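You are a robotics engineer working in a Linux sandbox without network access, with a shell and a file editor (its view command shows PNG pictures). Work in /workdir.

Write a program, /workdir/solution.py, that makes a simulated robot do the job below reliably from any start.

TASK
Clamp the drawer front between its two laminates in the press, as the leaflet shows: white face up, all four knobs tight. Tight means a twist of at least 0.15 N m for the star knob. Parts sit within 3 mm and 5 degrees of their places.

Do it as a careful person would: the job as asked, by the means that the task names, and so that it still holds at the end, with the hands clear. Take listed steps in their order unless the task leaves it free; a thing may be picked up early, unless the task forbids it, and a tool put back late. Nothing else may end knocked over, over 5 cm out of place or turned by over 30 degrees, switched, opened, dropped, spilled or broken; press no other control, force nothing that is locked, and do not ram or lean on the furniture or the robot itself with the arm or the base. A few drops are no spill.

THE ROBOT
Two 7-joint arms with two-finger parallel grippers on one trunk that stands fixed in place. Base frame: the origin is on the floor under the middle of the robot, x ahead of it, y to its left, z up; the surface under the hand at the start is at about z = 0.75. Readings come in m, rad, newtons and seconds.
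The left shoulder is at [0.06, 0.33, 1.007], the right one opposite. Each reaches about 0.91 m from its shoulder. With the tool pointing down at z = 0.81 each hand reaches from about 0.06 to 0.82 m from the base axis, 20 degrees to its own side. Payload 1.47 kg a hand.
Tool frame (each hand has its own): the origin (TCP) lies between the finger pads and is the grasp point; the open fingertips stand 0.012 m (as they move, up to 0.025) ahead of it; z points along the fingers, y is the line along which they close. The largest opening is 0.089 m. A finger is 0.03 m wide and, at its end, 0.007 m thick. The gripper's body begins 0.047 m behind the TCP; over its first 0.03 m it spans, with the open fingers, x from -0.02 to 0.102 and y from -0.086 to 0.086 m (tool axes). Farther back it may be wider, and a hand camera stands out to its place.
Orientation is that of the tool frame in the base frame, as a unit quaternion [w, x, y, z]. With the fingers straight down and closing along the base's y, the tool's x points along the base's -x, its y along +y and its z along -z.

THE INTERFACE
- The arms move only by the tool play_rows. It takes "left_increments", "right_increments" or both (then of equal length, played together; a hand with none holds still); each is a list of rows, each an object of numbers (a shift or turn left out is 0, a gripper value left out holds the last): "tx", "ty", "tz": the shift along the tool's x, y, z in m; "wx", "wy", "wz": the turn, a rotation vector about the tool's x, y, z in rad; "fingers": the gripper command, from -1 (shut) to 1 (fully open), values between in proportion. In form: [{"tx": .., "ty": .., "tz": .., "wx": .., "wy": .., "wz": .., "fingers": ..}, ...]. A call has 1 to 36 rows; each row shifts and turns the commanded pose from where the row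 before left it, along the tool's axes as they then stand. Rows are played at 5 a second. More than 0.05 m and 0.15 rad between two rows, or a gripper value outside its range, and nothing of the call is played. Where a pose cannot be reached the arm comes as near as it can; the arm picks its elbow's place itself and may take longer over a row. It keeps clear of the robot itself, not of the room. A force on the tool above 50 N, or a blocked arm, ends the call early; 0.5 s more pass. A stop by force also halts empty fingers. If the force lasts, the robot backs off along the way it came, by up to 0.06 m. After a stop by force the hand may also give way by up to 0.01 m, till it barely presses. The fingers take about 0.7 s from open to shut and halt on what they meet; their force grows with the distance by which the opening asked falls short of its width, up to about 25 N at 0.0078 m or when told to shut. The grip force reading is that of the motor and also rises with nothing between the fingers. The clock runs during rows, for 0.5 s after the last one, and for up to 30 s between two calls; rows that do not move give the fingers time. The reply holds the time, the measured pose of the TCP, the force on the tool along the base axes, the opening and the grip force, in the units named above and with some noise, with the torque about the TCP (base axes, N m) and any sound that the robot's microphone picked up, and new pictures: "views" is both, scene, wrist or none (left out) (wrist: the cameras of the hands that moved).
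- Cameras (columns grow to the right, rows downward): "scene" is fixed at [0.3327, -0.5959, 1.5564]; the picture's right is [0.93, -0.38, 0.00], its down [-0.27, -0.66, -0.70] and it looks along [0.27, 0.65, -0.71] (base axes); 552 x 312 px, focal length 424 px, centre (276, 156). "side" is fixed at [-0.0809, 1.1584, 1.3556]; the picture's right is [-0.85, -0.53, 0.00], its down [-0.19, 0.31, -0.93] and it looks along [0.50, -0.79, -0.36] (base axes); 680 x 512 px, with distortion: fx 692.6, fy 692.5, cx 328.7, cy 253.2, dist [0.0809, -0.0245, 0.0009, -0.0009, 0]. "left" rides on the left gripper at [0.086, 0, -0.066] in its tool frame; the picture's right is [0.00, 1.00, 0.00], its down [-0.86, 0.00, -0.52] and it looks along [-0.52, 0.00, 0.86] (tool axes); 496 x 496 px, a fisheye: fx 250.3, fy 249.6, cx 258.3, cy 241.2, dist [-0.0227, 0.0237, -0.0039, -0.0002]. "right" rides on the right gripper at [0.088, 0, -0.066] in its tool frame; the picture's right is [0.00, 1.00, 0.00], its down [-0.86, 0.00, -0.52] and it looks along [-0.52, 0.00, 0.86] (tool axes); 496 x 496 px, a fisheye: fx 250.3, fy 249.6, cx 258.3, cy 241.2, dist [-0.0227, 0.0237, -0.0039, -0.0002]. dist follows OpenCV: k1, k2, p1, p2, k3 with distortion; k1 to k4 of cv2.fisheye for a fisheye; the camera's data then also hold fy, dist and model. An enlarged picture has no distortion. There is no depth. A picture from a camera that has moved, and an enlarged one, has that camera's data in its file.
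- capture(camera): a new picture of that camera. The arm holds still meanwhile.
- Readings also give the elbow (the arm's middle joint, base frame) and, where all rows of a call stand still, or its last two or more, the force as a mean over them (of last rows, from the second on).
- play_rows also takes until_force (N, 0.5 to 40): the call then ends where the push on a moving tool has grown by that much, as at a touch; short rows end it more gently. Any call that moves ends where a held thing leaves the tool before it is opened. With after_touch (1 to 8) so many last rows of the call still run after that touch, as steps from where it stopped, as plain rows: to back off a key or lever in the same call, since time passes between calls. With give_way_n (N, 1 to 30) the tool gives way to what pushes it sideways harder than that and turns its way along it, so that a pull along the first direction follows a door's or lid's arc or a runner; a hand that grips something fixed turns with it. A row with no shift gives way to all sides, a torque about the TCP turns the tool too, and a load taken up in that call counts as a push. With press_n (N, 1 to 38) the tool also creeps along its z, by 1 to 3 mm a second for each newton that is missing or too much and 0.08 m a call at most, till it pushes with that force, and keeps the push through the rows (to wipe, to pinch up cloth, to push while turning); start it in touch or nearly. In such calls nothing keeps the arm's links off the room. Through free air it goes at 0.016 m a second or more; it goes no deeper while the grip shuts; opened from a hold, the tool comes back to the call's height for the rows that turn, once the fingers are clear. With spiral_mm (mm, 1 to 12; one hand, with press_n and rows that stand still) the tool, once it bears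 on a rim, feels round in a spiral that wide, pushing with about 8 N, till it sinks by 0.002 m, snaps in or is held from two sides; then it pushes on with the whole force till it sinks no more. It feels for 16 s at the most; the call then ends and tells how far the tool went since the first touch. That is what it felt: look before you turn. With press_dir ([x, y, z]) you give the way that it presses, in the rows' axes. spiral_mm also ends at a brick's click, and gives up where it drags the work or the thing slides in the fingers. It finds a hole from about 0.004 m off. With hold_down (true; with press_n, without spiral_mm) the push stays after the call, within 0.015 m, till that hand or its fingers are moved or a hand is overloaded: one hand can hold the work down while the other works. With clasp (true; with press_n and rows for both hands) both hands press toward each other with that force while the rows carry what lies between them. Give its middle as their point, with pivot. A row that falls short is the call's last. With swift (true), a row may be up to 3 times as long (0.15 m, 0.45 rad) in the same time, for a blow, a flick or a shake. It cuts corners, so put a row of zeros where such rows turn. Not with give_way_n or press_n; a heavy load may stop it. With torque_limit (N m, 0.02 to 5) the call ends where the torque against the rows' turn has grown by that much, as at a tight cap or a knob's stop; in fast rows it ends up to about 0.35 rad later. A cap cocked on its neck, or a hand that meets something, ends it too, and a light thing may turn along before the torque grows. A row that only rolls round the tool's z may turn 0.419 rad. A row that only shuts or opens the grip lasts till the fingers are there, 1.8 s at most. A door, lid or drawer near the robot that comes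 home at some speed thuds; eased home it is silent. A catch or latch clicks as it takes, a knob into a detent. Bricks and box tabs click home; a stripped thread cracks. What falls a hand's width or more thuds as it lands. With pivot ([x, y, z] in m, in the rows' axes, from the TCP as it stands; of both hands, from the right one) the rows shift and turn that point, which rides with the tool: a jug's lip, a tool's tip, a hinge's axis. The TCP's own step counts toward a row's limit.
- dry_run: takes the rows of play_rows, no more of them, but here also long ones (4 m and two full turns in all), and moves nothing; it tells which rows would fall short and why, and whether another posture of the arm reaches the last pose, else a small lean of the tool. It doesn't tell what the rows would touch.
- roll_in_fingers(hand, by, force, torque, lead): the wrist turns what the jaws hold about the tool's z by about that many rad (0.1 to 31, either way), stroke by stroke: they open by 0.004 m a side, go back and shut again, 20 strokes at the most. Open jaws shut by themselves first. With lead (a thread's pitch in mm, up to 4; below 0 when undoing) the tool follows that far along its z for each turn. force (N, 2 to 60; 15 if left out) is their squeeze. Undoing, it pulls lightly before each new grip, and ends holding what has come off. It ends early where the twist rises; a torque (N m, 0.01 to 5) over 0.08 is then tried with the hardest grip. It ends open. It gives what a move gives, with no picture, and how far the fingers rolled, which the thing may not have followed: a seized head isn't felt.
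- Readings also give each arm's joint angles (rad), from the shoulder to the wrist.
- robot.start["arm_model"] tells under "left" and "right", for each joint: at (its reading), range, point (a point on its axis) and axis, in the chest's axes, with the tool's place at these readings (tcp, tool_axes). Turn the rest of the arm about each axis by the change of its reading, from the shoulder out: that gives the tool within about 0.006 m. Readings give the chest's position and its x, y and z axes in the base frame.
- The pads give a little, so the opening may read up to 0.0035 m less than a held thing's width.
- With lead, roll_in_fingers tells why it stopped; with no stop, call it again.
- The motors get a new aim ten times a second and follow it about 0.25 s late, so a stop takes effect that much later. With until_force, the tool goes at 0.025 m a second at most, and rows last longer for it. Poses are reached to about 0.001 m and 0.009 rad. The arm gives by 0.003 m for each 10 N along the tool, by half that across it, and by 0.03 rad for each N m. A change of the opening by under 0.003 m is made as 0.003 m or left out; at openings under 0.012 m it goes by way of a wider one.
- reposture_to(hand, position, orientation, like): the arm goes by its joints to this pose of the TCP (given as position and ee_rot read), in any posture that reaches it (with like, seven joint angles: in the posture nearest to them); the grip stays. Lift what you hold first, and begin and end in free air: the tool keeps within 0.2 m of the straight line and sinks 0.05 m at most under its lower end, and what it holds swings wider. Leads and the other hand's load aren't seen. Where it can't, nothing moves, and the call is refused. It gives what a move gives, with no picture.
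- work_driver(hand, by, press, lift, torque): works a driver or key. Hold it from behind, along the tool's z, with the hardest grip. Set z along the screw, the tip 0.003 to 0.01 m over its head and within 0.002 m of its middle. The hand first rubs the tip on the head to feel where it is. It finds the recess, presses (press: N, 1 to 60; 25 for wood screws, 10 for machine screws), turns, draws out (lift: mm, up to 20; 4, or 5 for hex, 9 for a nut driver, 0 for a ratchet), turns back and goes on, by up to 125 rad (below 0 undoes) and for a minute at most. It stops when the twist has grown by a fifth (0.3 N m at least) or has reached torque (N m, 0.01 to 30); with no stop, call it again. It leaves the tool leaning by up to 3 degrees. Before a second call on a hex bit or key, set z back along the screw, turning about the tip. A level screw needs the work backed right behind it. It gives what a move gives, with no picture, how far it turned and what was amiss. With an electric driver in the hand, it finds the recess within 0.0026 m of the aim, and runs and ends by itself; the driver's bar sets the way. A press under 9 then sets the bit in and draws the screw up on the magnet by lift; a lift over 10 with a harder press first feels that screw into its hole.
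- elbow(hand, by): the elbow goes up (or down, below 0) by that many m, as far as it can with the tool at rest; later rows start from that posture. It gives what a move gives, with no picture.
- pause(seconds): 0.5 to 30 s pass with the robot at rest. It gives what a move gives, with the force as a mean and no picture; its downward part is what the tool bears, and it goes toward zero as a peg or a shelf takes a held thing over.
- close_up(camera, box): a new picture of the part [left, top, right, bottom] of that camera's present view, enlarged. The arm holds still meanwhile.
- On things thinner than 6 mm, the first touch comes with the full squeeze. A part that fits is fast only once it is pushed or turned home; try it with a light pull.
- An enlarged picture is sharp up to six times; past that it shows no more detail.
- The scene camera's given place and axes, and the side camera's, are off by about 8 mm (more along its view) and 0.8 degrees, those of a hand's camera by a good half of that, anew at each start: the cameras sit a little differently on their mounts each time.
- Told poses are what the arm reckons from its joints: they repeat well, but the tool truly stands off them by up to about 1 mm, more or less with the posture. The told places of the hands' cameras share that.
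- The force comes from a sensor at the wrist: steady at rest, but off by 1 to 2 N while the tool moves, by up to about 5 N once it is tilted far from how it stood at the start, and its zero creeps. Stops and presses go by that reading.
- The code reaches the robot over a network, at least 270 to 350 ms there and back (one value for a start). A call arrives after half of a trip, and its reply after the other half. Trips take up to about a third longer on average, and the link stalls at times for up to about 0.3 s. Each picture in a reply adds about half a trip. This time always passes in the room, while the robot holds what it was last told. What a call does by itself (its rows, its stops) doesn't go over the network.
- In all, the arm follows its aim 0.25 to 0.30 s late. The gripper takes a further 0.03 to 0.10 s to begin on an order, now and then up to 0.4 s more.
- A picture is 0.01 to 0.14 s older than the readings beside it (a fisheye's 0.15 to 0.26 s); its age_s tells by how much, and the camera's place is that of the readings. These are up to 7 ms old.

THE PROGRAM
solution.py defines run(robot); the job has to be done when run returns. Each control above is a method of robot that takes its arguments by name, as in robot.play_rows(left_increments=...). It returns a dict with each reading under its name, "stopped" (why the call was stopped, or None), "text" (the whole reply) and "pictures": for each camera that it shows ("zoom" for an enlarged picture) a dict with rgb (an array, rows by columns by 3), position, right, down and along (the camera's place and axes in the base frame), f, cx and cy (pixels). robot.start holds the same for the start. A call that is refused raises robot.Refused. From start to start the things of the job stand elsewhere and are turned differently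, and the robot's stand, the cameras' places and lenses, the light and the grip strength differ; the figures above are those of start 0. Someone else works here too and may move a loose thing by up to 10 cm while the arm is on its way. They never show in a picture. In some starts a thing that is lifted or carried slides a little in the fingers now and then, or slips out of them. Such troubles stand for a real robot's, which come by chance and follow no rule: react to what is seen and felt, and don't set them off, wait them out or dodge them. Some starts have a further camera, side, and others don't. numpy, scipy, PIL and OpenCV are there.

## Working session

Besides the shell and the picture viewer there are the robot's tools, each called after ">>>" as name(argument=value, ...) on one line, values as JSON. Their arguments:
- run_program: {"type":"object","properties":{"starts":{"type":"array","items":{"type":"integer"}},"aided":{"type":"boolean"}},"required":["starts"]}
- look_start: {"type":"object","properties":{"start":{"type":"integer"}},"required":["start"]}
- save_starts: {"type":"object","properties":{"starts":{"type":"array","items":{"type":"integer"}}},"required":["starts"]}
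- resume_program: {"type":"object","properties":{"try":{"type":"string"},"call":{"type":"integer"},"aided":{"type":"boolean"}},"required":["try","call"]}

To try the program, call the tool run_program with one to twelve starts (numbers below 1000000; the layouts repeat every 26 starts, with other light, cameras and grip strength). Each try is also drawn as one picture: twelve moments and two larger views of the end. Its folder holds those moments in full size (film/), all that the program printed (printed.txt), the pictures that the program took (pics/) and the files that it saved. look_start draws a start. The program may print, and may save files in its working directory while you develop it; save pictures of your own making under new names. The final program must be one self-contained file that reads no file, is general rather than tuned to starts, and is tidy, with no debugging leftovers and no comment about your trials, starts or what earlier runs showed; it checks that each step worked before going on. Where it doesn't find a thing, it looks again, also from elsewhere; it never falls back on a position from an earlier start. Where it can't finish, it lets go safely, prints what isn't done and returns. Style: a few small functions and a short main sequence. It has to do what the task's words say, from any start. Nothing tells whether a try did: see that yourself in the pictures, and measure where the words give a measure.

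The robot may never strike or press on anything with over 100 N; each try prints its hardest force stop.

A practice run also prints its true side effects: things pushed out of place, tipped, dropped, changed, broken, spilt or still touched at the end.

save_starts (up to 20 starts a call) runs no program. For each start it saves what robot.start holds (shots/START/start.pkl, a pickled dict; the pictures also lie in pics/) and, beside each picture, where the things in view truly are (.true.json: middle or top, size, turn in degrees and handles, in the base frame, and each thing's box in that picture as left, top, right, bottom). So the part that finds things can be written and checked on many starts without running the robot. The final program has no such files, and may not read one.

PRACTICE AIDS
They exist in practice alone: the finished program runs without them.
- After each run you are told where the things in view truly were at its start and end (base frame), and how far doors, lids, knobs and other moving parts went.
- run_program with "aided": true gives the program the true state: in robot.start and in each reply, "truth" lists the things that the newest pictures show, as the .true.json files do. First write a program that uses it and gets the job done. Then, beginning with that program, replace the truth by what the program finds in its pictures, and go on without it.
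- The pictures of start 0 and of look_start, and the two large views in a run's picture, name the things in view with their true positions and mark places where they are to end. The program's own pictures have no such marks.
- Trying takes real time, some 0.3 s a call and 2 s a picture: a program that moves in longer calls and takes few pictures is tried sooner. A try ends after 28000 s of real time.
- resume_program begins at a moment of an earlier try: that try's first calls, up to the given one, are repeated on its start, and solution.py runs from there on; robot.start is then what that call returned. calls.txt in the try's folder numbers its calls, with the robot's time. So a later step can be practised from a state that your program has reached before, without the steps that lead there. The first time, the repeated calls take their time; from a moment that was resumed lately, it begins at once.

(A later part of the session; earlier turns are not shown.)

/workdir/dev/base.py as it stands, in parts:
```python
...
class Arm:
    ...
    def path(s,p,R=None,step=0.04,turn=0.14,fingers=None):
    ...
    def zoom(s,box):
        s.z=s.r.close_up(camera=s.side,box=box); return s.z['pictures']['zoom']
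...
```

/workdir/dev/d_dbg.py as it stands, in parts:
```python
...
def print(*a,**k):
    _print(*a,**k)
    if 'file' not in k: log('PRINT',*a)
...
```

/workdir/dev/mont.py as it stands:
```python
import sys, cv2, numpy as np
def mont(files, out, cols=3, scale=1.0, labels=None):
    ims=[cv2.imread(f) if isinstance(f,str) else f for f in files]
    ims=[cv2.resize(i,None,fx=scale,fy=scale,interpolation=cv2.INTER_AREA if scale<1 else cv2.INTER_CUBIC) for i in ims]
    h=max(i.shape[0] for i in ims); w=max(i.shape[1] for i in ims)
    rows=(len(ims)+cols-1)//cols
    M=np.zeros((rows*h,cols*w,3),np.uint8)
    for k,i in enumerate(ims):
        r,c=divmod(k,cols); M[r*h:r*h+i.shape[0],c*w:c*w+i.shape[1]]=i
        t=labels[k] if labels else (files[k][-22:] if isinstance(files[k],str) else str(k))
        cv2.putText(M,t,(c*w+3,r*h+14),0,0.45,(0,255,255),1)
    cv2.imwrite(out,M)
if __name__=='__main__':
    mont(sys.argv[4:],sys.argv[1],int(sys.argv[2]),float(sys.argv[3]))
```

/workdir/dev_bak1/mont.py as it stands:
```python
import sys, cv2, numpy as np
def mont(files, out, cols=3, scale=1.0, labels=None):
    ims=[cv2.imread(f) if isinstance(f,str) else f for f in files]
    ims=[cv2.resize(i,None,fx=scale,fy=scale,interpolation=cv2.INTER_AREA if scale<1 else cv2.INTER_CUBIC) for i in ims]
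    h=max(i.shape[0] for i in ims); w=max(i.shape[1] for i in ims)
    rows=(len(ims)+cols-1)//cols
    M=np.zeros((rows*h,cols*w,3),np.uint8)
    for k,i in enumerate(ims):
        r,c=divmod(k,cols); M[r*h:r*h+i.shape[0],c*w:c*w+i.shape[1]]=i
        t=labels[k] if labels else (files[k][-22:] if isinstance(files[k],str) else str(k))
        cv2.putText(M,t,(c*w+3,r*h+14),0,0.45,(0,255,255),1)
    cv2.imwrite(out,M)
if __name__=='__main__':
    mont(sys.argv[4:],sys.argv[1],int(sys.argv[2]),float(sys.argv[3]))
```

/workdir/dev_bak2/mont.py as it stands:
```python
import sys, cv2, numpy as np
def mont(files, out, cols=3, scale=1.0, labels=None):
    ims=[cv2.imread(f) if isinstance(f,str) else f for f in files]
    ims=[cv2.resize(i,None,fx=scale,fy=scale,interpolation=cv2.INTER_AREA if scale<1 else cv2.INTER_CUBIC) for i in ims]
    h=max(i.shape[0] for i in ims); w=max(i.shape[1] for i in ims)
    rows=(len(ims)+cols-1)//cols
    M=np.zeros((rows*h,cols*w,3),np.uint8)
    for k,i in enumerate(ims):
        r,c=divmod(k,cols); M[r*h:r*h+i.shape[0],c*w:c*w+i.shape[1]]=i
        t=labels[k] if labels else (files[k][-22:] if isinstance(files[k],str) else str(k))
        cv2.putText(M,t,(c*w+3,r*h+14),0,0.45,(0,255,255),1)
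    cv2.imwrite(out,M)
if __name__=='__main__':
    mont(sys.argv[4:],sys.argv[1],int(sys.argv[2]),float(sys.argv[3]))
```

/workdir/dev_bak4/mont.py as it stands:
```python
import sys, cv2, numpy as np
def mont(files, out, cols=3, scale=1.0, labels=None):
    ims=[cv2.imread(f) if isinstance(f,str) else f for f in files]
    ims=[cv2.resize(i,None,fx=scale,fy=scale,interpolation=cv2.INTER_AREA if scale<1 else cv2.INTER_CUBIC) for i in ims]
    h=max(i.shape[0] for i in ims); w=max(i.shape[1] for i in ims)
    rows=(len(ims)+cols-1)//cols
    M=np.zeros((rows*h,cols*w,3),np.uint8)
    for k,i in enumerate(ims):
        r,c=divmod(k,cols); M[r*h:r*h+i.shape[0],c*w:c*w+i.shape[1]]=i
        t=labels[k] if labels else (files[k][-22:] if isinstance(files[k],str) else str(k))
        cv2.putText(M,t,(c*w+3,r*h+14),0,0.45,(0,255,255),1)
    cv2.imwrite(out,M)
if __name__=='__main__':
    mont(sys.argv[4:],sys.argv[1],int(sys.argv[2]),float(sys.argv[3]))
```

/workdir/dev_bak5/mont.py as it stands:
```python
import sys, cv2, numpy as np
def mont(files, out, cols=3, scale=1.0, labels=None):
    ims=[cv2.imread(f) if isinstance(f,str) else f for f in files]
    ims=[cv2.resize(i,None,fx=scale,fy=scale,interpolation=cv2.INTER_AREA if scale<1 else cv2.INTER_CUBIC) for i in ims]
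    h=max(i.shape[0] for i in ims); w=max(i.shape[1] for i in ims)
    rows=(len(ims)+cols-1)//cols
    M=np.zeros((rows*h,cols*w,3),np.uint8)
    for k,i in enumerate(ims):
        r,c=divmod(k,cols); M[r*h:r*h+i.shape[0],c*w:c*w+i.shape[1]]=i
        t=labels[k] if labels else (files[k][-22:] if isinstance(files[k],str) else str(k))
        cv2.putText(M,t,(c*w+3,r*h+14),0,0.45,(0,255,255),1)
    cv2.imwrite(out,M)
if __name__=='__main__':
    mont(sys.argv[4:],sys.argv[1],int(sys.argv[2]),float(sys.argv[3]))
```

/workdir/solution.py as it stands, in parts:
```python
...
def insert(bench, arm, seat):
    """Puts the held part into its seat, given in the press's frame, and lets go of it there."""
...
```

>>> run_program(starts=[152,153,154,155,156,157,158,159,160,161,162,164])

```text
start 152: the program ran to its end; ended at 1370 s after 459 calls; force stops 0; side effects: none; picture: runs/040_start152/film.png
truly, at the start (base frame, m): brown backing laminate middle [0.605, 0.325, 0.779], turned 0.0 degrees; plywood drawer front middle [0.605, 0.411, 0.785], turned 0.0 degrees; white face laminate middle [0.605, 0.497, 0.779], turned 0.0 degrees; red pressing block middle [0.605, 0.005, 0.787], turned 0.0 degrees; clamping bar middle [0.605, -0.067, 0.777], turned 0.0 degrees; clamping bar middle [0.58, -0.185, 0.777], turned 74.0 degrees; steel spacer middle [0.431, -0.199, 0.755], turned 121.0 degrees; steel spacer middle [0.804, -0.075, 0.773], turned 138.0 degrees; steel spacer middle [0.725, -0.154, 0.773], turned -85.0 degrees; steel spacer middle [0.784, -0.147, 0.773], turned -164.0 degrees; star knob middle [0.725, 0.27, 0.779], turned -90.0 degrees; star knob middle [0.72, 0.185, 0.779], turned -162.0 degrees; star knob middle [0.725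, 0.13, 0.779], turned -90.0 degrees; star knob middle [0.725, 0.06, 0.779], turned -90.0 degrees; laminate press middle [0.595, 0.165, 0.823], turned -90.0 degrees; laminate chip middle [0.39, -0.115, 0.751], turned -30.0 degrees
truly, at the end (base frame, m): brown backing laminate middle [0.596, 0.166, 0.801], turned -90.0 degrees; plywood drawer front middle [0.596, 0.165, 0.809], turned -90.0 degrees; white face laminate middle [0.609, 0.166, 0.824], turned -90.0 degrees; red pressing block middle [0.608, 0.324, 0.787], turned -1.0 degrees; clamping bar middle [0.605, -0.067, 0.777], turned 0.0 degrees; clamping bar middle [0.58, -0.185, 0.777], turned 74.0 degrees; steel spacer middle [0.431, -0.199, 0.755], turned 121.0 degrees; steel spacer middle [0.804, -0.075, 0.773], turned 138.0 degrees; steel spacer middle [0.725, -0.154, 0.773], turned -85.0 degrees; steel spacer middle [0.784, -0.147, 0.773], turned -164.0 degrees; star knob middle [0.725, 0.27, 0.779], turned -90.0 degrees; star knob middle [0.421, 0.114, 0.761], turned -105.0 degrees; star knob middle [0.421, 0.196, 0.761], turned -45.0 degrees; star knob middle [0.725, 0.06, 0.779], turned -90.0 degrees; used sanding disc middle [0.535, 0.655, 0.851], turned -90.0 degrees; grinder pad middle [0.535, 0.655, 0.844], turned to 0.0 degrees (shut 0.0, open 360.0)
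truly, parts that move: grinder pad turns from 0 (shut) to 360 (open) degrees: 0 at the start, 0 to 0 on the way, 0 at the end
Trying again: the left arm was stopped: stopped in row 17 (left hand): the held thing left the tool; the commanded pose is now the measured one.
Trying again: the white laminate isn't fitted yet.
Trying again: the white laminate isn't fitted yet.
Trying again: the left arm was stopped: stopped in row 5 (left hand): the held thing left the tool; the commanded pose is now the measured one.
Trying again: no white laminate can be taken as it lies.
Trying again: no white laminate can be taken as it lies.
Trying again: no white laminate can be taken as it lies.
Trying again: no white laminate can be taken as it lies.
Trying again: no white laminate can be taken as it lies.
Trying again: no white laminate can be taken as it lies.
Stopped: a step failed time and again. Still to do: fit a white laminate, fit a red block, fit a bar, fit a bar, fit a spacer, fit a spacer, fit a spacer, fit a spacer, fit a knob, fit a knob, fit a knob, fit a knob, tighten the knobs.

start 153: the program ran to its end; ended at 1734 s after 758 calls; force stops 0; side effects: none; picture: runs/040_start153/film.png
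truly, at the start (base frame, m): brown backing laminate middle [0.605, 0.225, 0.779], turned 0.0 degrees; plywood drawer front middle [0.605, 0.311, 0.785], turned 0.0 degrees; white face laminate middle [0.605, 0.397, 0.779], turned 0.0 degrees; red pressing block middle [0.605, -0.095, 0.787], turned 0.0 degrees; clamping bar middle [0.645, -0.162, 0.777], turned -11.0 degrees; clamping bar middle [0.605, -0.221, 0.777], turned 0.0 degrees; steel spacer middle [0.485, -0.252, 0.773], turned -54.0 degrees; steel spacer middle [0.582, -0.3, 0.773], turned -98.0 degrees; steel spacer middle [0.708, -0.263, 0.773], turned 179.0 degrees; steel spacer middle [0.777, -0.233, 0.773], turned 133.0 degrees; star knob middle [0.725, 0.17, 0.779], turned -90.0 degrees; star knob middle [0.725, 0.1, 0.779], turned -90.0 degrees; star knob middle [0.725, 0.03, 0.779], turned -90.0 degrees; star knob middle [0.725, -0.04, 0.779], turned -90.0 degrees; laminate press middle [0.595, 0.065, 0.823], turned -90.0 degrees; laminate chip middle [0.39, -0.215, 0.751], turned -30.0 degrees
truly, at the end (base frame, m): brown backing laminate middle [0.595, 0.066, 0.8], turned -90.0 degrees; plywood drawer front middle [0.595, 0.065, 0.808], turned -90.0 degrees; white face laminate middle [0.595, 0.065, 0.816], turned -90.0 degrees; red pressing block middle [0.595, 0.065, 0.826], turned 90.0 degrees; clamping bar middle [0.594, 0.111, 0.843], turned 0.0 degrees; clamping bar middle [0.594, 0.021, 0.844], turned 0.0 degrees; steel spacer middle [0.643, 0.02, 0.858], turned -51.0 degrees; steel spacer middle [0.643, 0.11, 0.857], turned -67.0 degrees; steel spacer middle [0.547, 0.02, 0.857], turned -155.0 degrees; steel spacer middle [0.547, 0.11, 0.857], turned 157.0 degrees; star knob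 middle [0.643, 0.02, 0.874], turned -158.0 degrees; star knob middle [0.547, 0.02, 0.873], turned 92.0 degrees; star knob middle [0.547, 0.11, 0.873], turned 102.0 degrees; star knob middle [0.643, 0.11, 0.873], turned 85.0 degrees; used sanding disc middle [0.535, 0.555, 0.851], turned -90.0 degrees; grinder pad middle [0.535, 0.555, 0.844], turned to 0.0 degrees (shut 0.0, open 360.0)
truly, parts that move: grinder pad turns from 0 (shut) to 360 (open) degrees: 0 at the start, 0 to 0 on the way, 0 at the end
Trying again: the brown laminate isn't where it was seen.
Trying again: the brown laminate isn't where it was seen.
Trying again: the brown laminate isn't where it was seen.
Trying again: the brown laminate isn't where it was seen.
Trying again: the brown laminate isn't where it was seen.
Trying again: the brown laminate isn't where it was seen.
Trying again: no white laminate can be taken as it lies.
The press is loaded and all four knobs are tight.

start 154: the program ran to its end; ended at 1528 s after 646 calls; force stops 0; side effects: none; picture: runs/040_start154/film.png
truly, at the start (base frame, m): brown backing laminate middle [0.605, 0.375, 0.779], turned 0.0 degrees; plywood drawer front middle [0.605, 0.461, 0.785], turned 0.0 degrees; white face laminate middle [0.605, 0.547, 0.779], turned 0.0 degrees; red pressing block middle [0.605, 0.055, 0.787], turned 0.0 degrees; clamping bar middle [0.605, -0.017, 0.777], turned 0.0 degrees; clamping bar middle [0.8, -0.058, 0.777], turned 4.0 degrees; steel spacer middle [0.502, -0.181, 0.755], turned 39.0 degrees; steel spacer middle [0.75, -0.156, 0.773], turned -55.0 degrees; steel spacer middle [0.708, -0.103, 0.773], turned -135.0 degrees; steel spacer middle [0.758, -0.109, 0.773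], turned 152.0 degrees; star knob middle [0.725, 0.32, 0.779], turned -90.0 degrees; star knob middle [0.725, 0.25, 0.779], turned -90.0 degrees; star knob middle [0.725, 0.18, 0.779], turned -90.0 degrees; star knob middle [0.725, 0.11, 0.779], turned -90.0 degrees; laminate press middle [0.595, 0.215, 0.823], turned -90.0 degrees; laminate chip middle [0.39, -0.065, 0.751], turned -30.0 degrees
truly, at the end (base frame, m): brown backing laminate middle [0.595, 0.214, 0.8], turned -90.0 degrees; plywood drawer front middle [0.596, 0.215, 0.808], turned -90.0 degrees; white face laminate middle [0.595, 0.214, 0.816], turned -90.0 degrees; red pressing block middle [0.595, 0.215, 0.826], turned -90.0 degrees; clamping bar middle [0.595, 0.259, 0.844], turned 0.0 degrees; clamping bar middle [0.594, 0.17, 0.844], turned 1.0 degrees; steel spacer middle [0.643, 0.17, 0.858], turned 99.0 degrees; steel spacer middle [0.547, 0.259, 0.858], turned -70.0 degrees; steel spacer middle [0.643, 0.259, 0.858], turned -113.0 degrees; steel spacer middle [0.547, 0.169, 0.858], turned 176.0 degrees; star knob middle [0.643, 0.17, 0.874], turned 141.0 degrees; star knob middle [0.643, 0.26, 0.874], turned 35.0 degrees; star knob middle [0.547, 0.17, 0.874], turned -64.0 degrees; star knob middle [0.547, 0.26, 0.874], turned -161.0 degrees; used sanding disc middle [0.535, 0.705, 0.851], turned -90.0 degrees; grinder pad middle [0.535, 0.705, 0.844], turned to 0.0 degrees (shut 0.0, open 360.0)
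truly, parts that move: grinder pad turns from 0 (shut) to 360 (open) degrees: 0 at the start, 0 to 0 on the way, 0 at the end
Trying again: the left arm was stopped: stopped in row 6 (left hand): the held thing left the tool; the commanded pose is now the measured one.
The press is loaded and all four knobs are tight.

start 155: the program ran to its end; ended at 1325 s after 583 calls; force stops 0; side effects: none; picture: runs/040_start155/film.png
truly, at the start (base frame, m): brown backing laminate middle [0.605, 0.275, 0.779], turned 0.0 degrees; plywood drawer front middle [0.605, 0.361, 0.785], turned 0.0 degrees; white face laminate middle [0.605, 0.447, 0.779], turned 0.0 degrees; red pressing block middle [0.605, -0.045, 0.787], turned 0.0 degrees; clamping bar middle [0.605, -0.117, 0.777], turned 0.0 degrees; clamping bar middle [0.759, -0.223, 0.777], turned 108.0 degrees; steel spacer middle [0.425, -0.163, 0.755], turned 158.0 degrees; steel spacer middle [0.615, -0.224, 0.773], turned -125.0 degrees; steel spacer middle [0.693, -0.176, 0.773], turned 149.0 degrees; steel spacer middle [0.721, -0.125, 0.773], turned 38.0 degrees; star knob middle [0.725, 0.22, 0.779], turned -90.0 degrees; star knob middle [0.725, 0.15, 0.779], turned -90.0 degrees; star knob middle [0.725, 0.08, 0.779], turned -90.0 degrees; star knob middle [0.725, 0.01, 0.779], turned -90.0 degrees; laminate chip middle [0.39, -0.165, 0.751], turned -30.0 degrees; laminate press middle [0.595, 0.115, 0.823], turned -90.0 degrees
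truly, at the end (base frame, m): brown backing laminate middle [0.595, 0.115, 0.8], turned -90.0 degrees; plywood drawer front middle [0.595, 0.114, 0.808], turned -90.0 degrees; white face laminate middle [0.595, 0.115, 0.816], turned -90.0 degrees; red pressing block middle [0.595, 0.115, 0.826], turned -90.0 degrees; clamping bar middle [0.594, 0.07, 0.844], turned 0.0 degrees; clamping bar middle [0.595, 0.16, 0.844], turned 179.0 degrees; steel spacer middle [0.547, 0.069, 0.857], turned -171.0 degrees; steel spacer middle [0.643, 0.16, 0.858], turned -95.0 degrees; steel spacer middle [0.642, 0.069, 0.858], turned 164.0 degrees; steel spacer middle [0.548, 0.16, 0.857], turned 68.0 degrees; star knob middle [0.643, 0.069, 0.874], turned -148.0 degrees; star knob middle [0.643, 0.159, 0.874], turned 6.0 degrees; star knob middle [0.547, 0.07, 0.873], turned 75.0 degrees; star knob middle [0.547, 0.16, 0.873], turned 145.0 degrees; used sanding disc middle [0.535, 0.605, 0.851], turned -90.0 degrees; grinder pad middle [0.535, 0.605, 0.844], turned to 0.0 degrees (shut 0.0, open 360.0)
truly, parts that move: grinder pad turns from 0 (shut) to 360 (open) degrees: 0 at the start, 0 to 0 on the way, 0 at the end
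The press is loaded and all four knobs are tight.

start 156: the program ran to its end; ended at 1457 s after 622 calls; force stops 0; side effects: none; picture: runs/040_start156/film.png
truly, at the start (base frame, m): brown backing laminate middle [0.605, 0.275, 0.779], turned 0.0 degrees; plywood drawer front middle [0.605, 0.361, 0.785], turned 0.0 degrees; white face laminate middle [0.605, 0.447, 0.779], turned 0.0 degrees; red pressing block middle [0.605, -0.045, 0.787], turned 0.0 degrees; clamping bar middle [0.63, -0.114, 0.777], turned -177.0 degrees; clamping bar middle [0.741, -0.228, 0.777], turned -92.0 degrees; steel spacer middle [0.484, -0.178, 0.773], turned -32.0 degrees; steel spacer middle [0.605, -0.169, 0.773], turned -76.0 degrees; steel spacer middle [0.57, -0.231, 0.773], turned -142.0 degrees; steel spacer middle [0.701, -0.17, 0.773], turned 70.0 degrees; star knob middle [0.725, 0.22, 0.779], turned -90.0 degrees; star knob middle [0.725, 0.15, 0.779], turned -90.0 degrees; star knob middle [0.725, 0.08, 0.779], turned -90.0 degrees; star knob middle [0.725, 0.01, 0.779], turned -90.0 degrees; laminate press middle [0.595, 0.115, 0.823], turned -90.0 degrees; used sanding disc middle [0.535, 0.605, 0.851], turned -90.0 degrees
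truly, at the end (base frame, m): brown backing laminate middle [0.595, 0.115, 0.8], turned -90.0 degrees; plywood drawer front middle [0.595, 0.115, 0.808], turned -90.0 degrees; white face laminate middle [0.595, 0.115, 0.816], turned -90.0 degrees; red pressing block middle [0.595, 0.115, 0.826], turned -90.0 degrees; clamping bar middle [0.594, 0.069, 0.844], turned -180.0 degrees; clamping bar middle [0.594, 0.161, 0.844], turned 180.0 degrees; steel spacer middle [0.642, 0.069, 0.858], turned 0.0 degrees; steel spacer middle [0.547, 0.069, 0.858], turned -52.0 degrees; steel spacer middle [0.546, 0.16, 0.858], turned -113.0 degrees; steel spacer middle [0.643, 0.16, 0.858], turned 113.0 degrees; star knob middle [0.643, 0.07, 0.874], turned -68.0 degrees; star knob middle [0.643, 0.16, 0.874], turned 61.0 degrees; star knob middle [0.547, 0.16, 0.874], turned -155.0 degrees; star knob middle [0.547, 0.07, 0.874], turned -139.0 degrees; used sanding disc middle [0.535, 0.605, 0.851], turned -90.0 degrees; grinder pad middle [0.535, 0.605, 0.844], turned to 0.0 degrees (shut 0.0, open 360.0)
truly, parts that move: grinder pad turns from 0 (shut) to 360 (open) degrees: 0 at the start, 0 to 0 on the way, 0 at the end
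Trying again: the left arm was stopped: stopped in row 5 (left hand): the held thing left the tool; the commanded pose is now the measured one.
Trying again: the left arm was stopped: stopped in row 8 (left hand): the held thing left the tool; the commanded pose is now the measured one.
Trying again: the fingers didn't get the spacer.
Trying again: the knob needs another grasp.
The press is loaded and all four knobs are tight.

start 157: the program ran to its end; ended at 1242 s after 561 calls; force stops 0; side effects: none; picture: runs/040_start157/film.png
truly, at the start (base frame, m): brown backing laminate middle [0.605, 0.225, 0.779], turned 0.0 degrees; plywood drawer front middle [0.605, 0.311, 0.785], turned 0.0 degrees; white face laminate middle [0.605, 0.397, 0.779], turned 0.0 degrees; red pressing block middle [0.605, -0.095, 0.787], turned 0.0 degrees; clamping bar middle [0.692, -0.165, 0.777], turned -173.0 degrees; clamping bar middle [0.605, -0.221, 0.777], turned 0.0 degrees; steel spacer middle [0.479, -0.222, 0.773], turned 2.0 degrees; steel spacer middle [0.64, -0.266, 0.773], turned 123.0 degrees; steel spacer middle [0.8, -0.197, 0.773], turned -157.0 degrees; steel spacer middle [0.679, -0.336, 0.755], turned -22.0 degrees; star knob middle [0.725, 0.17, 0.779], turned -90.0 degrees; star knob middle [0.725, 0.1, 0.779], turned -90.0 degrees; star knob middle [0.725, 0.03, 0.779], turned -90.0 degrees; star knob middle [0.725, -0.04, 0.779], turned -90.0 degrees; laminate chip middle [0.39, -0.215, 0.751], turned -30.0 degrees; laminate press middle [0.595, 0.065, 0.823], turned -90.0 degrees
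truly, at the end (base frame, m): brown backing laminate middle [0.594, 0.064, 0.8], turned -90.0 degrees; plywood drawer front middle [0.595, 0.064, 0.808], turned -90.0 degrees; white face laminate middle [0.595, 0.065, 0.816], turned -90.0 degrees; red pressing block middle [0.595, 0.065, 0.826], turned 90.0 degrees; clamping bar middle [0.595, 0.019, 0.844], turned -180.0 degrees; clamping bar middle [0.594, 0.11, 0.844], turned 0.0 degrees; steel spacer middle [0.642, 0.02, 0.858], turned 18.0 degrees; steel spacer middle [0.642, 0.109, 0.858], turned 153.0 degrees; steel spacer middle [0.546, 0.109, 0.858], turned -128.0 degrees; steel spacer middle [0.547, 0.019, 0.857], turned 96.0 degrees; star knob middle [0.642, 0.02, 0.874], turned -114.0 degrees; star knob middle [0.546, 0.02, 0.873], turned 73.0 degrees; star knob middle [0.547, 0.11, 0.874], turned 133.0 degrees; star knob middle [0.643, 0.11, 0.874], turned 153.0 degrees; used sanding disc middle [0.535, 0.555, 0.851], turned -90.0 degrees; grinder pad middle [0.535, 0.555, 0.844], turned to 0.0 degrees (shut 0.0, open 360.0)
truly, parts that move: grinder pad turns from 0 (shut) to 360 (open) degrees: 0 at the start, 0 to 0 on the way, 0 at the end
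The press is loaded and all four knobs are tight.

start 158: the program ran to its end; ended at 1386 s after 624 calls; force stops 0; side effects: none; picture: runs/040_start158/film.png
truly, at the start (base frame, m): brown backing laminate middle [0.605, 0.275, 0.779], turned 0.0 degrees; plywood drawer front middle [0.605, 0.361, 0.785], turned 0.0 degrees; white face laminate middle [0.605, 0.447, 0.779], turned 0.0 degrees; red pressing block middle [0.605, -0.045, 0.787], turned 0.0 degrees; clamping bar middle [0.605, -0.117, 0.777], turned 0.0 degrees; clamping bar middle [0.605, -0.171, 0.777], turned 0.0 degrees; steel spacer middle [0.528, -0.271, 0.755], turned 31.0 degrees; steel spacer middle [0.792, -0.196, 0.773], turned -163.0 degrees; steel spacer middle [0.62, -0.217, 0.773], turned 2.0 degrees; steel spacer middle [0.712, -0.169, 0.773], turned 151.0 degrees; star knob middle [0.725, 0.22, 0.779], turned -90.0 degrees; star knob middle [0.725, 0.15, 0.779], turned -90.0 degrees; star knob middle [0.709, 0.086, 0.779], turned 147.0 degrees; star knob middle [0.725, 0.01, 0.779], turned -90.0 degrees; laminate chip middle [0.39, -0.165, 0.751], turned -30.0 degrees; laminate press middle [0.595, 0.115, 0.823], turned -90.0 degrees
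truly, at the end (base frame, m): brown backing laminate middle [0.595, 0.115, 0.8], turned -90.0 degrees; plywood drawer front middle [0.594, 0.114, 0.808], turned -90.0 degrees; white face laminate middle [0.595, 0.114, 0.816], turned -90.0 degrees; red pressing block middle [0.595, 0.115, 0.826], turned -90.0 degrees; clamping bar middle [0.594, 0.07, 0.844], turned 0.0 degrees; clamping bar middle [0.595, 0.16, 0.844], turned 0.0 degrees; steel spacer middle [0.643, 0.159, 0.858], turned 51.0 degrees; steel spacer middle [0.547, 0.159, 0.858], turned -132.0 degrees; steel spacer middle [0.642, 0.07, 0.858], turned 15.0 degrees; steel spacer middle [0.547, 0.07, 0.858], turned -179.0 degrees; star knob middle [0.643, 0.069, 0.874], turned -141.0 degrees; star knob middle [0.643, 0.159, 0.874], turned 120.0 degrees; star knob middle [0.547, 0.16, 0.874], turned -174.0 degrees; star knob middle [0.547, 0.07, 0.874], turned -90.0 degrees; used sanding disc middle [0.535, 0.605, 0.851], turned -90.0 degrees; grinder pad middle [0.535, 0.605, 0.844], turned to 0.0 degrees (shut 0.0, open 360.0)
truly, parts that move: grinder pad turns from 0 (shut) to 360 (open) degrees: 0 at the start, 0 to 0 on the way, 0 at the end
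Trying again: the spacer isn't where it was seen.
Trying again: the right arm was stopped: stopped in row 4 (right hand): the held thing left the tool; the commanded pose is now the measured one.
Trying again: the fingers didn't get the spacer.
Trying again: the knob needs another grasp.
The press is loaded and all four knobs are tight.

start 159: the program ran to its end; ended at 1448 s after 646 calls; force stops 0; side effects: none; picture: runs/040_start159/film.png
truly, at the start (base frame, m): brown backing laminate middle [0.605, 0.275, 0.779], turned 0.0 degrees; plywood drawer front middle [0.605, 0.361, 0.785], turned 0.0 degrees; white face laminate middle [0.605, 0.447, 0.779], turned 0.0 degrees; red pressing block middle [0.605, -0.045, 0.787], turned 0.0 degrees; clamping bar middle [0.605, -0.117, 0.777], turned 0.0 degrees; clamping bar middle [0.703, -0.181, 0.777], turned 173.0 degrees; steel spacer middle [0.486, -0.201, 0.773], turned 88.0 degrees; steel spacer middle [0.755, -0.23, 0.773], turned -3.0 degrees; steel spacer middle [0.595, -0.16, 0.773], turned 141.0 degrees; steel spacer middle [0.674, -0.251, 0.773], turned -37.0 degrees; star knob middle [0.725, 0.22, 0.779], turned -90.0 degrees; star knob middle [0.725, 0.15, 0.779], turned -90.0 degrees; star knob middle [0.725, 0.08, 0.779], turned -90.0 degrees; star knob middle [0.725, 0.01, 0.779], turned -90.0 degrees; laminate chip middle [0.39, -0.165, 0.751], turned -30.0 degrees; laminate press middle [0.595, 0.115, 0.823], turned -90.0 degrees
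truly, at the end (base frame, m): brown backing laminate middle [0.594, 0.116, 0.8], turned -90.0 degrees; plywood drawer front middle [0.595, 0.115, 0.808], turned -90.0 degrees; white face laminate middle [0.595, 0.116, 0.816], turned -90.0 degrees; red pressing block middle [0.594, 0.114, 0.826], turned -90.0 degrees; clamping bar middle [0.595, 0.07, 0.844], turned 1.0 degrees; clamping bar middle [0.594, 0.161, 0.844], turned -179.0 degrees; steel spacer middle [0.643, 0.07, 0.858], turned 103.0 degrees; steel spacer middle [0.546, 0.161, 0.858], turned 24.0 degrees; steel spacer middle [0.547, 0.07, 0.858], turned 169.0 degrees; steel spacer middle [0.643, 0.161, 0.858], turned -2.0 degrees; star knob middle [0.642, 0.07, 0.874], turned -98.0 degrees; star knob middle [0.643, 0.16, 0.874], turned -138.0 degrees; star knob middle [0.547, 0.16, 0.874], turned 175.0 degrees; star knob middle [0.546, 0.07, 0.874], turned -158.0 degrees; used sanding disc middle [0.535, 0.605, 0.851], turned -90.0 degrees; grinder pad middle [0.535, 0.605, 0.844], turned to 0.0 degrees (shut 0.0, open 360.0)
truly, parts that move: grinder pad turns from 0 (shut) to 360 (open) degrees: 0 at the start, 0 to 0 on the way, 0 at the end
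Trying again: the left arm was stopped: stopped in row 8 (left hand): the held thing left the tool; the commanded pose is now the measured one.
Trying again: the right arm was stopped: stopped in row 6 (right hand): the held thing left the tool; the commanded pose is now the measured one.
The press is loaded and all four knobs are tight.

start 160: the program ran to its end; ended at 1334 s after 578 calls; force stops 0; side effects: none; picture: runs/040_start160/film.png
truly, at the start (base frame, m): brown backing laminate middle [0.605, 0.225, 0.779], turned 0.0 degrees; plywood drawer front middle [0.605, 0.311, 0.785], turned 0.0 degrees; white face laminate middle [0.605, 0.397, 0.779], turned 0.0 degrees; red pressing block middle [0.605, -0.095, 0.787], turned 0.0 degrees; clamping bar middle [0.605, -0.167, 0.777], turned 0.0 degrees; clamping bar middle [0.754, -0.232, 0.777], turned -6.0 degrees; steel spacer middle [0.535, -0.23, 0.773], turned 127.0 degrees; steel spacer middle [0.603, -0.266, 0.773], turned -67.0 degrees; steel spacer middle [0.628, -0.339, 0.755], turned 82.0 degrees; steel spacer middle [0.577, -0.21, 0.773], turned -168.0 degrees; star knob middle [0.725, 0.17, 0.779], turned -90.0 degrees; star knob middle [0.725, 0.1, 0.779], turned -90.0 degrees; star knob middle [0.725, 0.03, 0.779], turned -90.0 degrees; star knob middle [0.725, -0.04, 0.779], turned -90.0 degrees; laminate press middle [0.595, 0.065, 0.823], turned -90.0 degrees; laminate chip middle [0.39, -0.215, 0.751], turned -30.0 degrees
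truly, at the end (base frame, m): brown backing laminate middle [0.595, 0.065, 0.8], turned -91.0 degrees; plywood drawer front middle [0.595, 0.065, 0.808], turned -90.0 degrees; white face laminate middle [0.595, 0.065, 0.816], turned -91.0 degrees; red pressing block middle [0.595, 0.065, 0.826], turned 89.0 degrees; clamping bar middle [0.594, 0.021, 0.844], turned 0.0 degrees; clamping bar middle [0.596, 0.11, 0.844], turned 0.0 degrees; steel spacer middle [0.644, 0.109, 0.858], turned 141.0 degrees; steel spacer middle [0.547, 0.02, 0.858], turned -38.0 degrees; steel spacer middle [0.547, 0.109, 0.858], turned -160.0 degrees; steel spacer middle [0.642, 0.02, 0.858], turned -155.0 degrees; star knob middle [0.643, 0.019, 0.874], turned -106.0 degrees; star knob middle [0.547, 0.02, 0.874], turned 118.0 degrees; star knob middle [0.547, 0.11, 0.874], turned 103.0 degrees; star knob middle [0.643, 0.109, 0.874], turned 154.0 degrees; used sanding disc middle [0.535, 0.555, 0.851], turned -90.0 degrees; grinder pad middle [0.535, 0.555, 0.844], turned to 0.0 degrees (shut 0.0, open 360.0)
truly, parts that move: grinder pad turns from 0 (shut) to 360 (open) degrees: 0 at the start, 0 to 0 on the way, 0 at the end
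The press is loaded and all four knobs are tight.

start 161: the program ran to its end; ended at 1317 s after 579 calls; force stops 0; side effects: none; picture: runs/040_start161/film.png
truly, at the start (base frame, m): brown backing laminate middle [0.605, 0.275, 0.779], turned 0.0 degrees; plywood drawer front middle [0.605, 0.361, 0.785], turned 0.0 degrees; white face laminate middle [0.605, 0.447, 0.779], turned 0.0 degrees; red pressing block middle [0.605, -0.045, 0.787], turned 0.0 degrees; clamping bar middle [0.605, -0.117, 0.777], turned 0.0 degrees; clamping bar middle [0.77, -0.203, 0.777], turned -44.0 degrees; steel spacer middle [0.456, -0.187, 0.755], turned -177.0 degrees; steel spacer middle [0.58, -0.181, 0.773], turned -64.0 degrees; steel spacer middle [0.611, -0.227, 0.773], turned -36.0 degrees; steel spacer middle [0.683, -0.198, 0.773], turned -54.0 degrees; star knob middle [0.725, 0.22, 0.779], turned -90.0 degrees; star knob middle [0.725, 0.15, 0.779], turned -90.0 degrees; star knob middle [0.705, 0.078, 0.779], turned 79.0 degrees; star knob middle [0.725, 0.01, 0.779], turned -90.0 degrees; laminate chip middle [0.39, -0.165, 0.751], turned -30.0 degrees; laminate press middle [0.595, 0.115, 0.823], turned -90.0 degrees
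truly, at the end (base frame, m): brown backing laminate middle [0.595, 0.115, 0.8], turned -90.0 degrees; plywood drawer front middle [0.595, 0.114, 0.808], turned -90.0 degrees; white face laminate middle [0.595, 0.114, 0.816], turned -90.0 degrees; red pressing block middle [0.595, 0.115, 0.826], turned -90.0 degrees; clamping bar middle [0.595, 0.069, 0.844], turned 1.0 degrees; clamping bar middle [0.594, 0.16, 0.844], turned 0.0 degrees; steel spacer middle [0.547, 0.07, 0.858], turned -127.0 degrees; steel spacer middle [0.642, 0.07, 0.858], turned -48.0 degrees; steel spacer middle [0.547, 0.16, 0.858], turned -21.0 degrees; steel spacer middle [0.643, 0.16, 0.858], turned -23.0 degrees; star knob middle [0.643, 0.069, 0.874], turned -84.0 degrees; star knob middle [0.643, 0.159, 0.874], turned -172.0 degrees; star knob middle [0.547, 0.16, 0.874], turned -173.0 degrees; star knob middle [0.547, 0.07, 0.873], turned 125.0 degrees; used sanding disc middle [0.535, 0.605, 0.851], turned -90.0 degrees; grinder pad middle [0.535, 0.605, 0.844], turned to 0.0 degrees (shut 0.0, open 360.0)
truly, parts that move: grinder pad turns from 0 (shut) to 360 (open) degrees: 0 at the start, 0 to 0 on the way, 0 at the end
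The press is loaded and all four knobs are tight.

start 162: the program ran to its end; ended at 4068 s after 1214 calls; force stops 0; side effects: none; picture: runs/040_start162/film.png
truly, at the start (base frame, m): brown backing laminate middle [0.605, 0.275, 0.779], turned 0.0 degrees; plywood drawer front middle [0.605, 0.361, 0.785], turned 0.0 degrees; white face laminate middle [0.605, 0.447, 0.779], turned 0.0 degrees; red pressing block middle [0.605, -0.045, 0.787], turned 0.0 degrees; clamping bar middle [0.605, -0.117, 0.777], turned 0.0 degrees; clamping bar middle [0.605, -0.171, 0.777], turned 0.0 degrees; steel spacer middle [0.54, -0.27, 0.755], turned -36.0 degrees; steel spacer middle [0.739, -0.273, 0.76], turned -9.0 degrees; steel spacer middle [0.68, -0.23, 0.773], turned 111.0 degrees; steel spacer middle [0.788, -0.225, 0.773], turned -13.0 degrees; star knob middle [0.725, 0.22, 0.779], turned -90.0 degrees; star knob middle [0.725, 0.15, 0.779], turned -90.0 degrees; star knob middle [0.725, 0.08, 0.779], turned -90.0 degrees; star knob middle [0.714, 0.023, 0.779], turned 2.0 degrees; laminate press middle [0.595, 0.115, 0.823], turned -90.0 degrees; press kit board middle [0.72, 0.115, 0.764], turned -90.0 degrees
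truly, at the end (base frame, m): brown backing laminate middle [0.595, 0.115, 0.801], turned -90.0 degrees; plywood drawer front middle [0.596, 0.115, 0.809], turned -90.0 degrees; white face laminate middle [0.596, 0.116, 0.817], turned -90.0 degrees; red pressing block middle [0.606, -0.005, 0.794], turned 0.0 degrees; clamping bar middle [0.605, -0.117, 0.777], turned 0.0 degrees; clamping bar middle [0.605, -0.171, 0.777], turned 0.0 degrees; steel spacer middle [0.54, -0.27, 0.755], turned -36.0 degrees; steel spacer middle [0.739, -0.273, 0.76], turned -9.0 degrees; steel spacer middle [0.68, -0.23, 0.773], turned 111.0 degrees; steel spacer middle [0.788, -0.225, 0.773], turned -13.0 degrees; star knob middle [0.725, 0.22, 0.779], turned -90.0 degrees; star knob middle [0.725, 0.15, 0.779], turned -90.0 degrees; star knob middle [0.725, 0.08, 0.779], turned -90.0 degrees; star knob middle [0.714, 0.023, 0.779], turned 2.0 degrees; used sanding disc middle [0.535, 0.605, 0.851], turned -90.0 degrees; grinder pad middle [0.535, 0.605, 0.844], turned to 0.0 degrees (shut 0.0, open 360.0)
truly, parts that move: grinder pad turns from 0 (shut) to 360 (open) degrees: 0 at the start, 0 to 0 on the way, 0 at the end
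Trying again: the left arm was stopped: stopped in row 6 (left hand): the held thing left the tool; the commanded pose is now the measured one.
Trying again: the left arm was stopped: stopped in row 7 (left hand): the held thing left the tool; the commanded pose is now the measured one.
Trying again: the red block isn't fitted yet.
Trying again: the red block isn't fitted yet.
Trying again: the red block isn't fitted yet.
Trying again: the red block isn't fitted yet.
Trying again: the red block isn't fitted yet.
Trying again: the red block isn't fitted yet.
Trying again: the red block isn't fitted yet.
Trying again: the red block isn't fitted yet.
Trying again: the red block isn't fitted yet.
Stopped: a step failed time and again. Still to do: fit a red block, fit a bar, fit a bar, fit a spacer, fit a spacer, fit a spacer, fit a spacer, fit a knob, fit a knob, fit a knob, fit a knob, tighten the knobs.

start 164: the program ran to its end; ended at 1771 s after 723 calls; force stops 0; side effects: none; picture: runs/040_start164/film.png
truly, at the start (base frame, m): brown backing laminate middle [0.605, 0.275, 0.779], turned 0.0 degrees; plywood drawer front middle [0.605, 0.361, 0.785], turned 0.0 degrees; white face laminate middle [0.605, 0.447, 0.779], turned 0.0 degrees; red pressing block middle [0.605, -0.045, 0.787], turned 0.0 degrees; clamping bar middle [0.605, -0.117, 0.777], turned 0.0 degrees; clamping bar middle [0.605, -0.171, 0.777], turned 0.0 degrees; steel spacer middle [0.572, -0.276, 0.76], turned 178.0 degrees; steel spacer middle [0.715, -0.217, 0.773], turned 28.0 degrees; steel spacer middle [0.715, -0.156, 0.773], turned 123.0 degrees; steel spacer middle [0.654, -0.274, 0.76], turned -11.0 degrees; star knob middle [0.725, 0.22,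 0.779], turned -90.0 degrees; star knob middle [0.725, 0.15, 0.779], turned -90.0 degrees; star knob middle [0.725, 0.08, 0.779], turned -90.0 degrees; star knob middle [0.725, 0.01, 0.779], turned -90.0 degrees; laminate press middle [0.595, 0.115, 0.823], turned -90.0 degrees; laminate chip middle [0.39, -0.165, 0.751], turned -30.0 degrees
truly, at the end (base frame, m): brown backing laminate middle [0.595, 0.115, 0.8], turned -90.0 degrees; plywood drawer front middle [0.596, 0.114, 0.808], turned -90.0 degrees; white face laminate middle [0.595, 0.114, 0.816], turned -90.0 degrees; red pressing block middle [0.595, 0.115, 0.826], turned -90.0 degrees; clamping bar middle [0.595, 0.07, 0.844], turned 1.0 degrees; clamping bar middle [0.595, 0.159, 0.844], turned 0.0 degrees; steel spacer middle [0.643, 0.069, 0.858], turned -141.0 degrees; steel spacer middle [0.547, 0.069, 0.858], turned 68.0 degrees; steel spacer middle [0.548, 0.159, 0.858], turned 157.0 degrees; steel spacer middle [0.643, 0.159, 0.858], turned 113.0 degrees; star knob middle [0.643, 0.069, 0.874], turned -65.0 degrees; star knob middle [0.643, 0.159, 0.874], turned 50.0 degrees; star knob middle [0.547, 0.07, 0.874], turned 135.0 degrees; star knob middle [0.547, 0.16, 0.874], turned -171.0 degrees; used sanding disc middle [0.535, 0.605, 0.851], turned -90.0 degrees; grinder pad middle [0.535, 0.605, 0.844], turned to 0.0 degrees (shut 0.0, open 360.0)
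truly, parts that move: grinder pad turns from 0 (shut) to 360 (open) degrees: 0 at the start, 0 to 0 on the way, 0 at the end
Trying again: the left arm was stopped: stopped in row 4 (left hand): the held thing left the tool; the commanded pose is now the measured one.
The press is loaded and all four knobs are tight.
```

```bash
cd /workdir; cp solution.py final_040.py; cat > dev/cp.py <<'E'
# contact sheet of a clean run's pictures: run scale cols from to [step]
import json,glob,sys,numpy as np,cv2
sys.path.insert(0,'dev')
from mont import mont
run=sys.argv[1]; sc=float(sys.argv[2]); cols=int(sys.argv[3]); a,b=int(sys.argv[4]),int(sys.argv[5])
calls={int(l.split()[0]):float(l.split()[1]) for l in open(f'runs/{run}/calls.txt') if l[:1].isdigit()}
ns=sorted(int(f.split('/')[-1].split('_')[0]) for f in glob.glob(f'runs/{run}/pics/*zoom.png'))
ns=[n for n in ns if a<=n<=b][::int(sys.argv[6]) if len(sys.argv)>6 else 1]
print(ns)
mont([cv2.imread(f'runs/{run}/pics/{n:03d}_zoom.png') for n in ns],'v/m.png',cols,sc,['%d t%.0f'%(n,calls[n]) for n in ns])
E
python3 dev/cp.py 040_start162 0.4 8 195 400
```

```text
[196, 197, 205, 207, 218, 220, 222, 224, 226, 228, 231, 234, 236, 238, 253, 255, 257, 260, 264, 266, 268, 271, 273, 275, 287, 289, 291, 293, 295, 297, 299, 302, 304, 306, 318, 320, 322, 324, 326, 328, 330, 333, 335, 337, 348, 350, 353, 355, 357, 359, 361, 364, 366, 368, 380, 382, 385, 387, 389, 391, 393, 396, 398, 400]
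```

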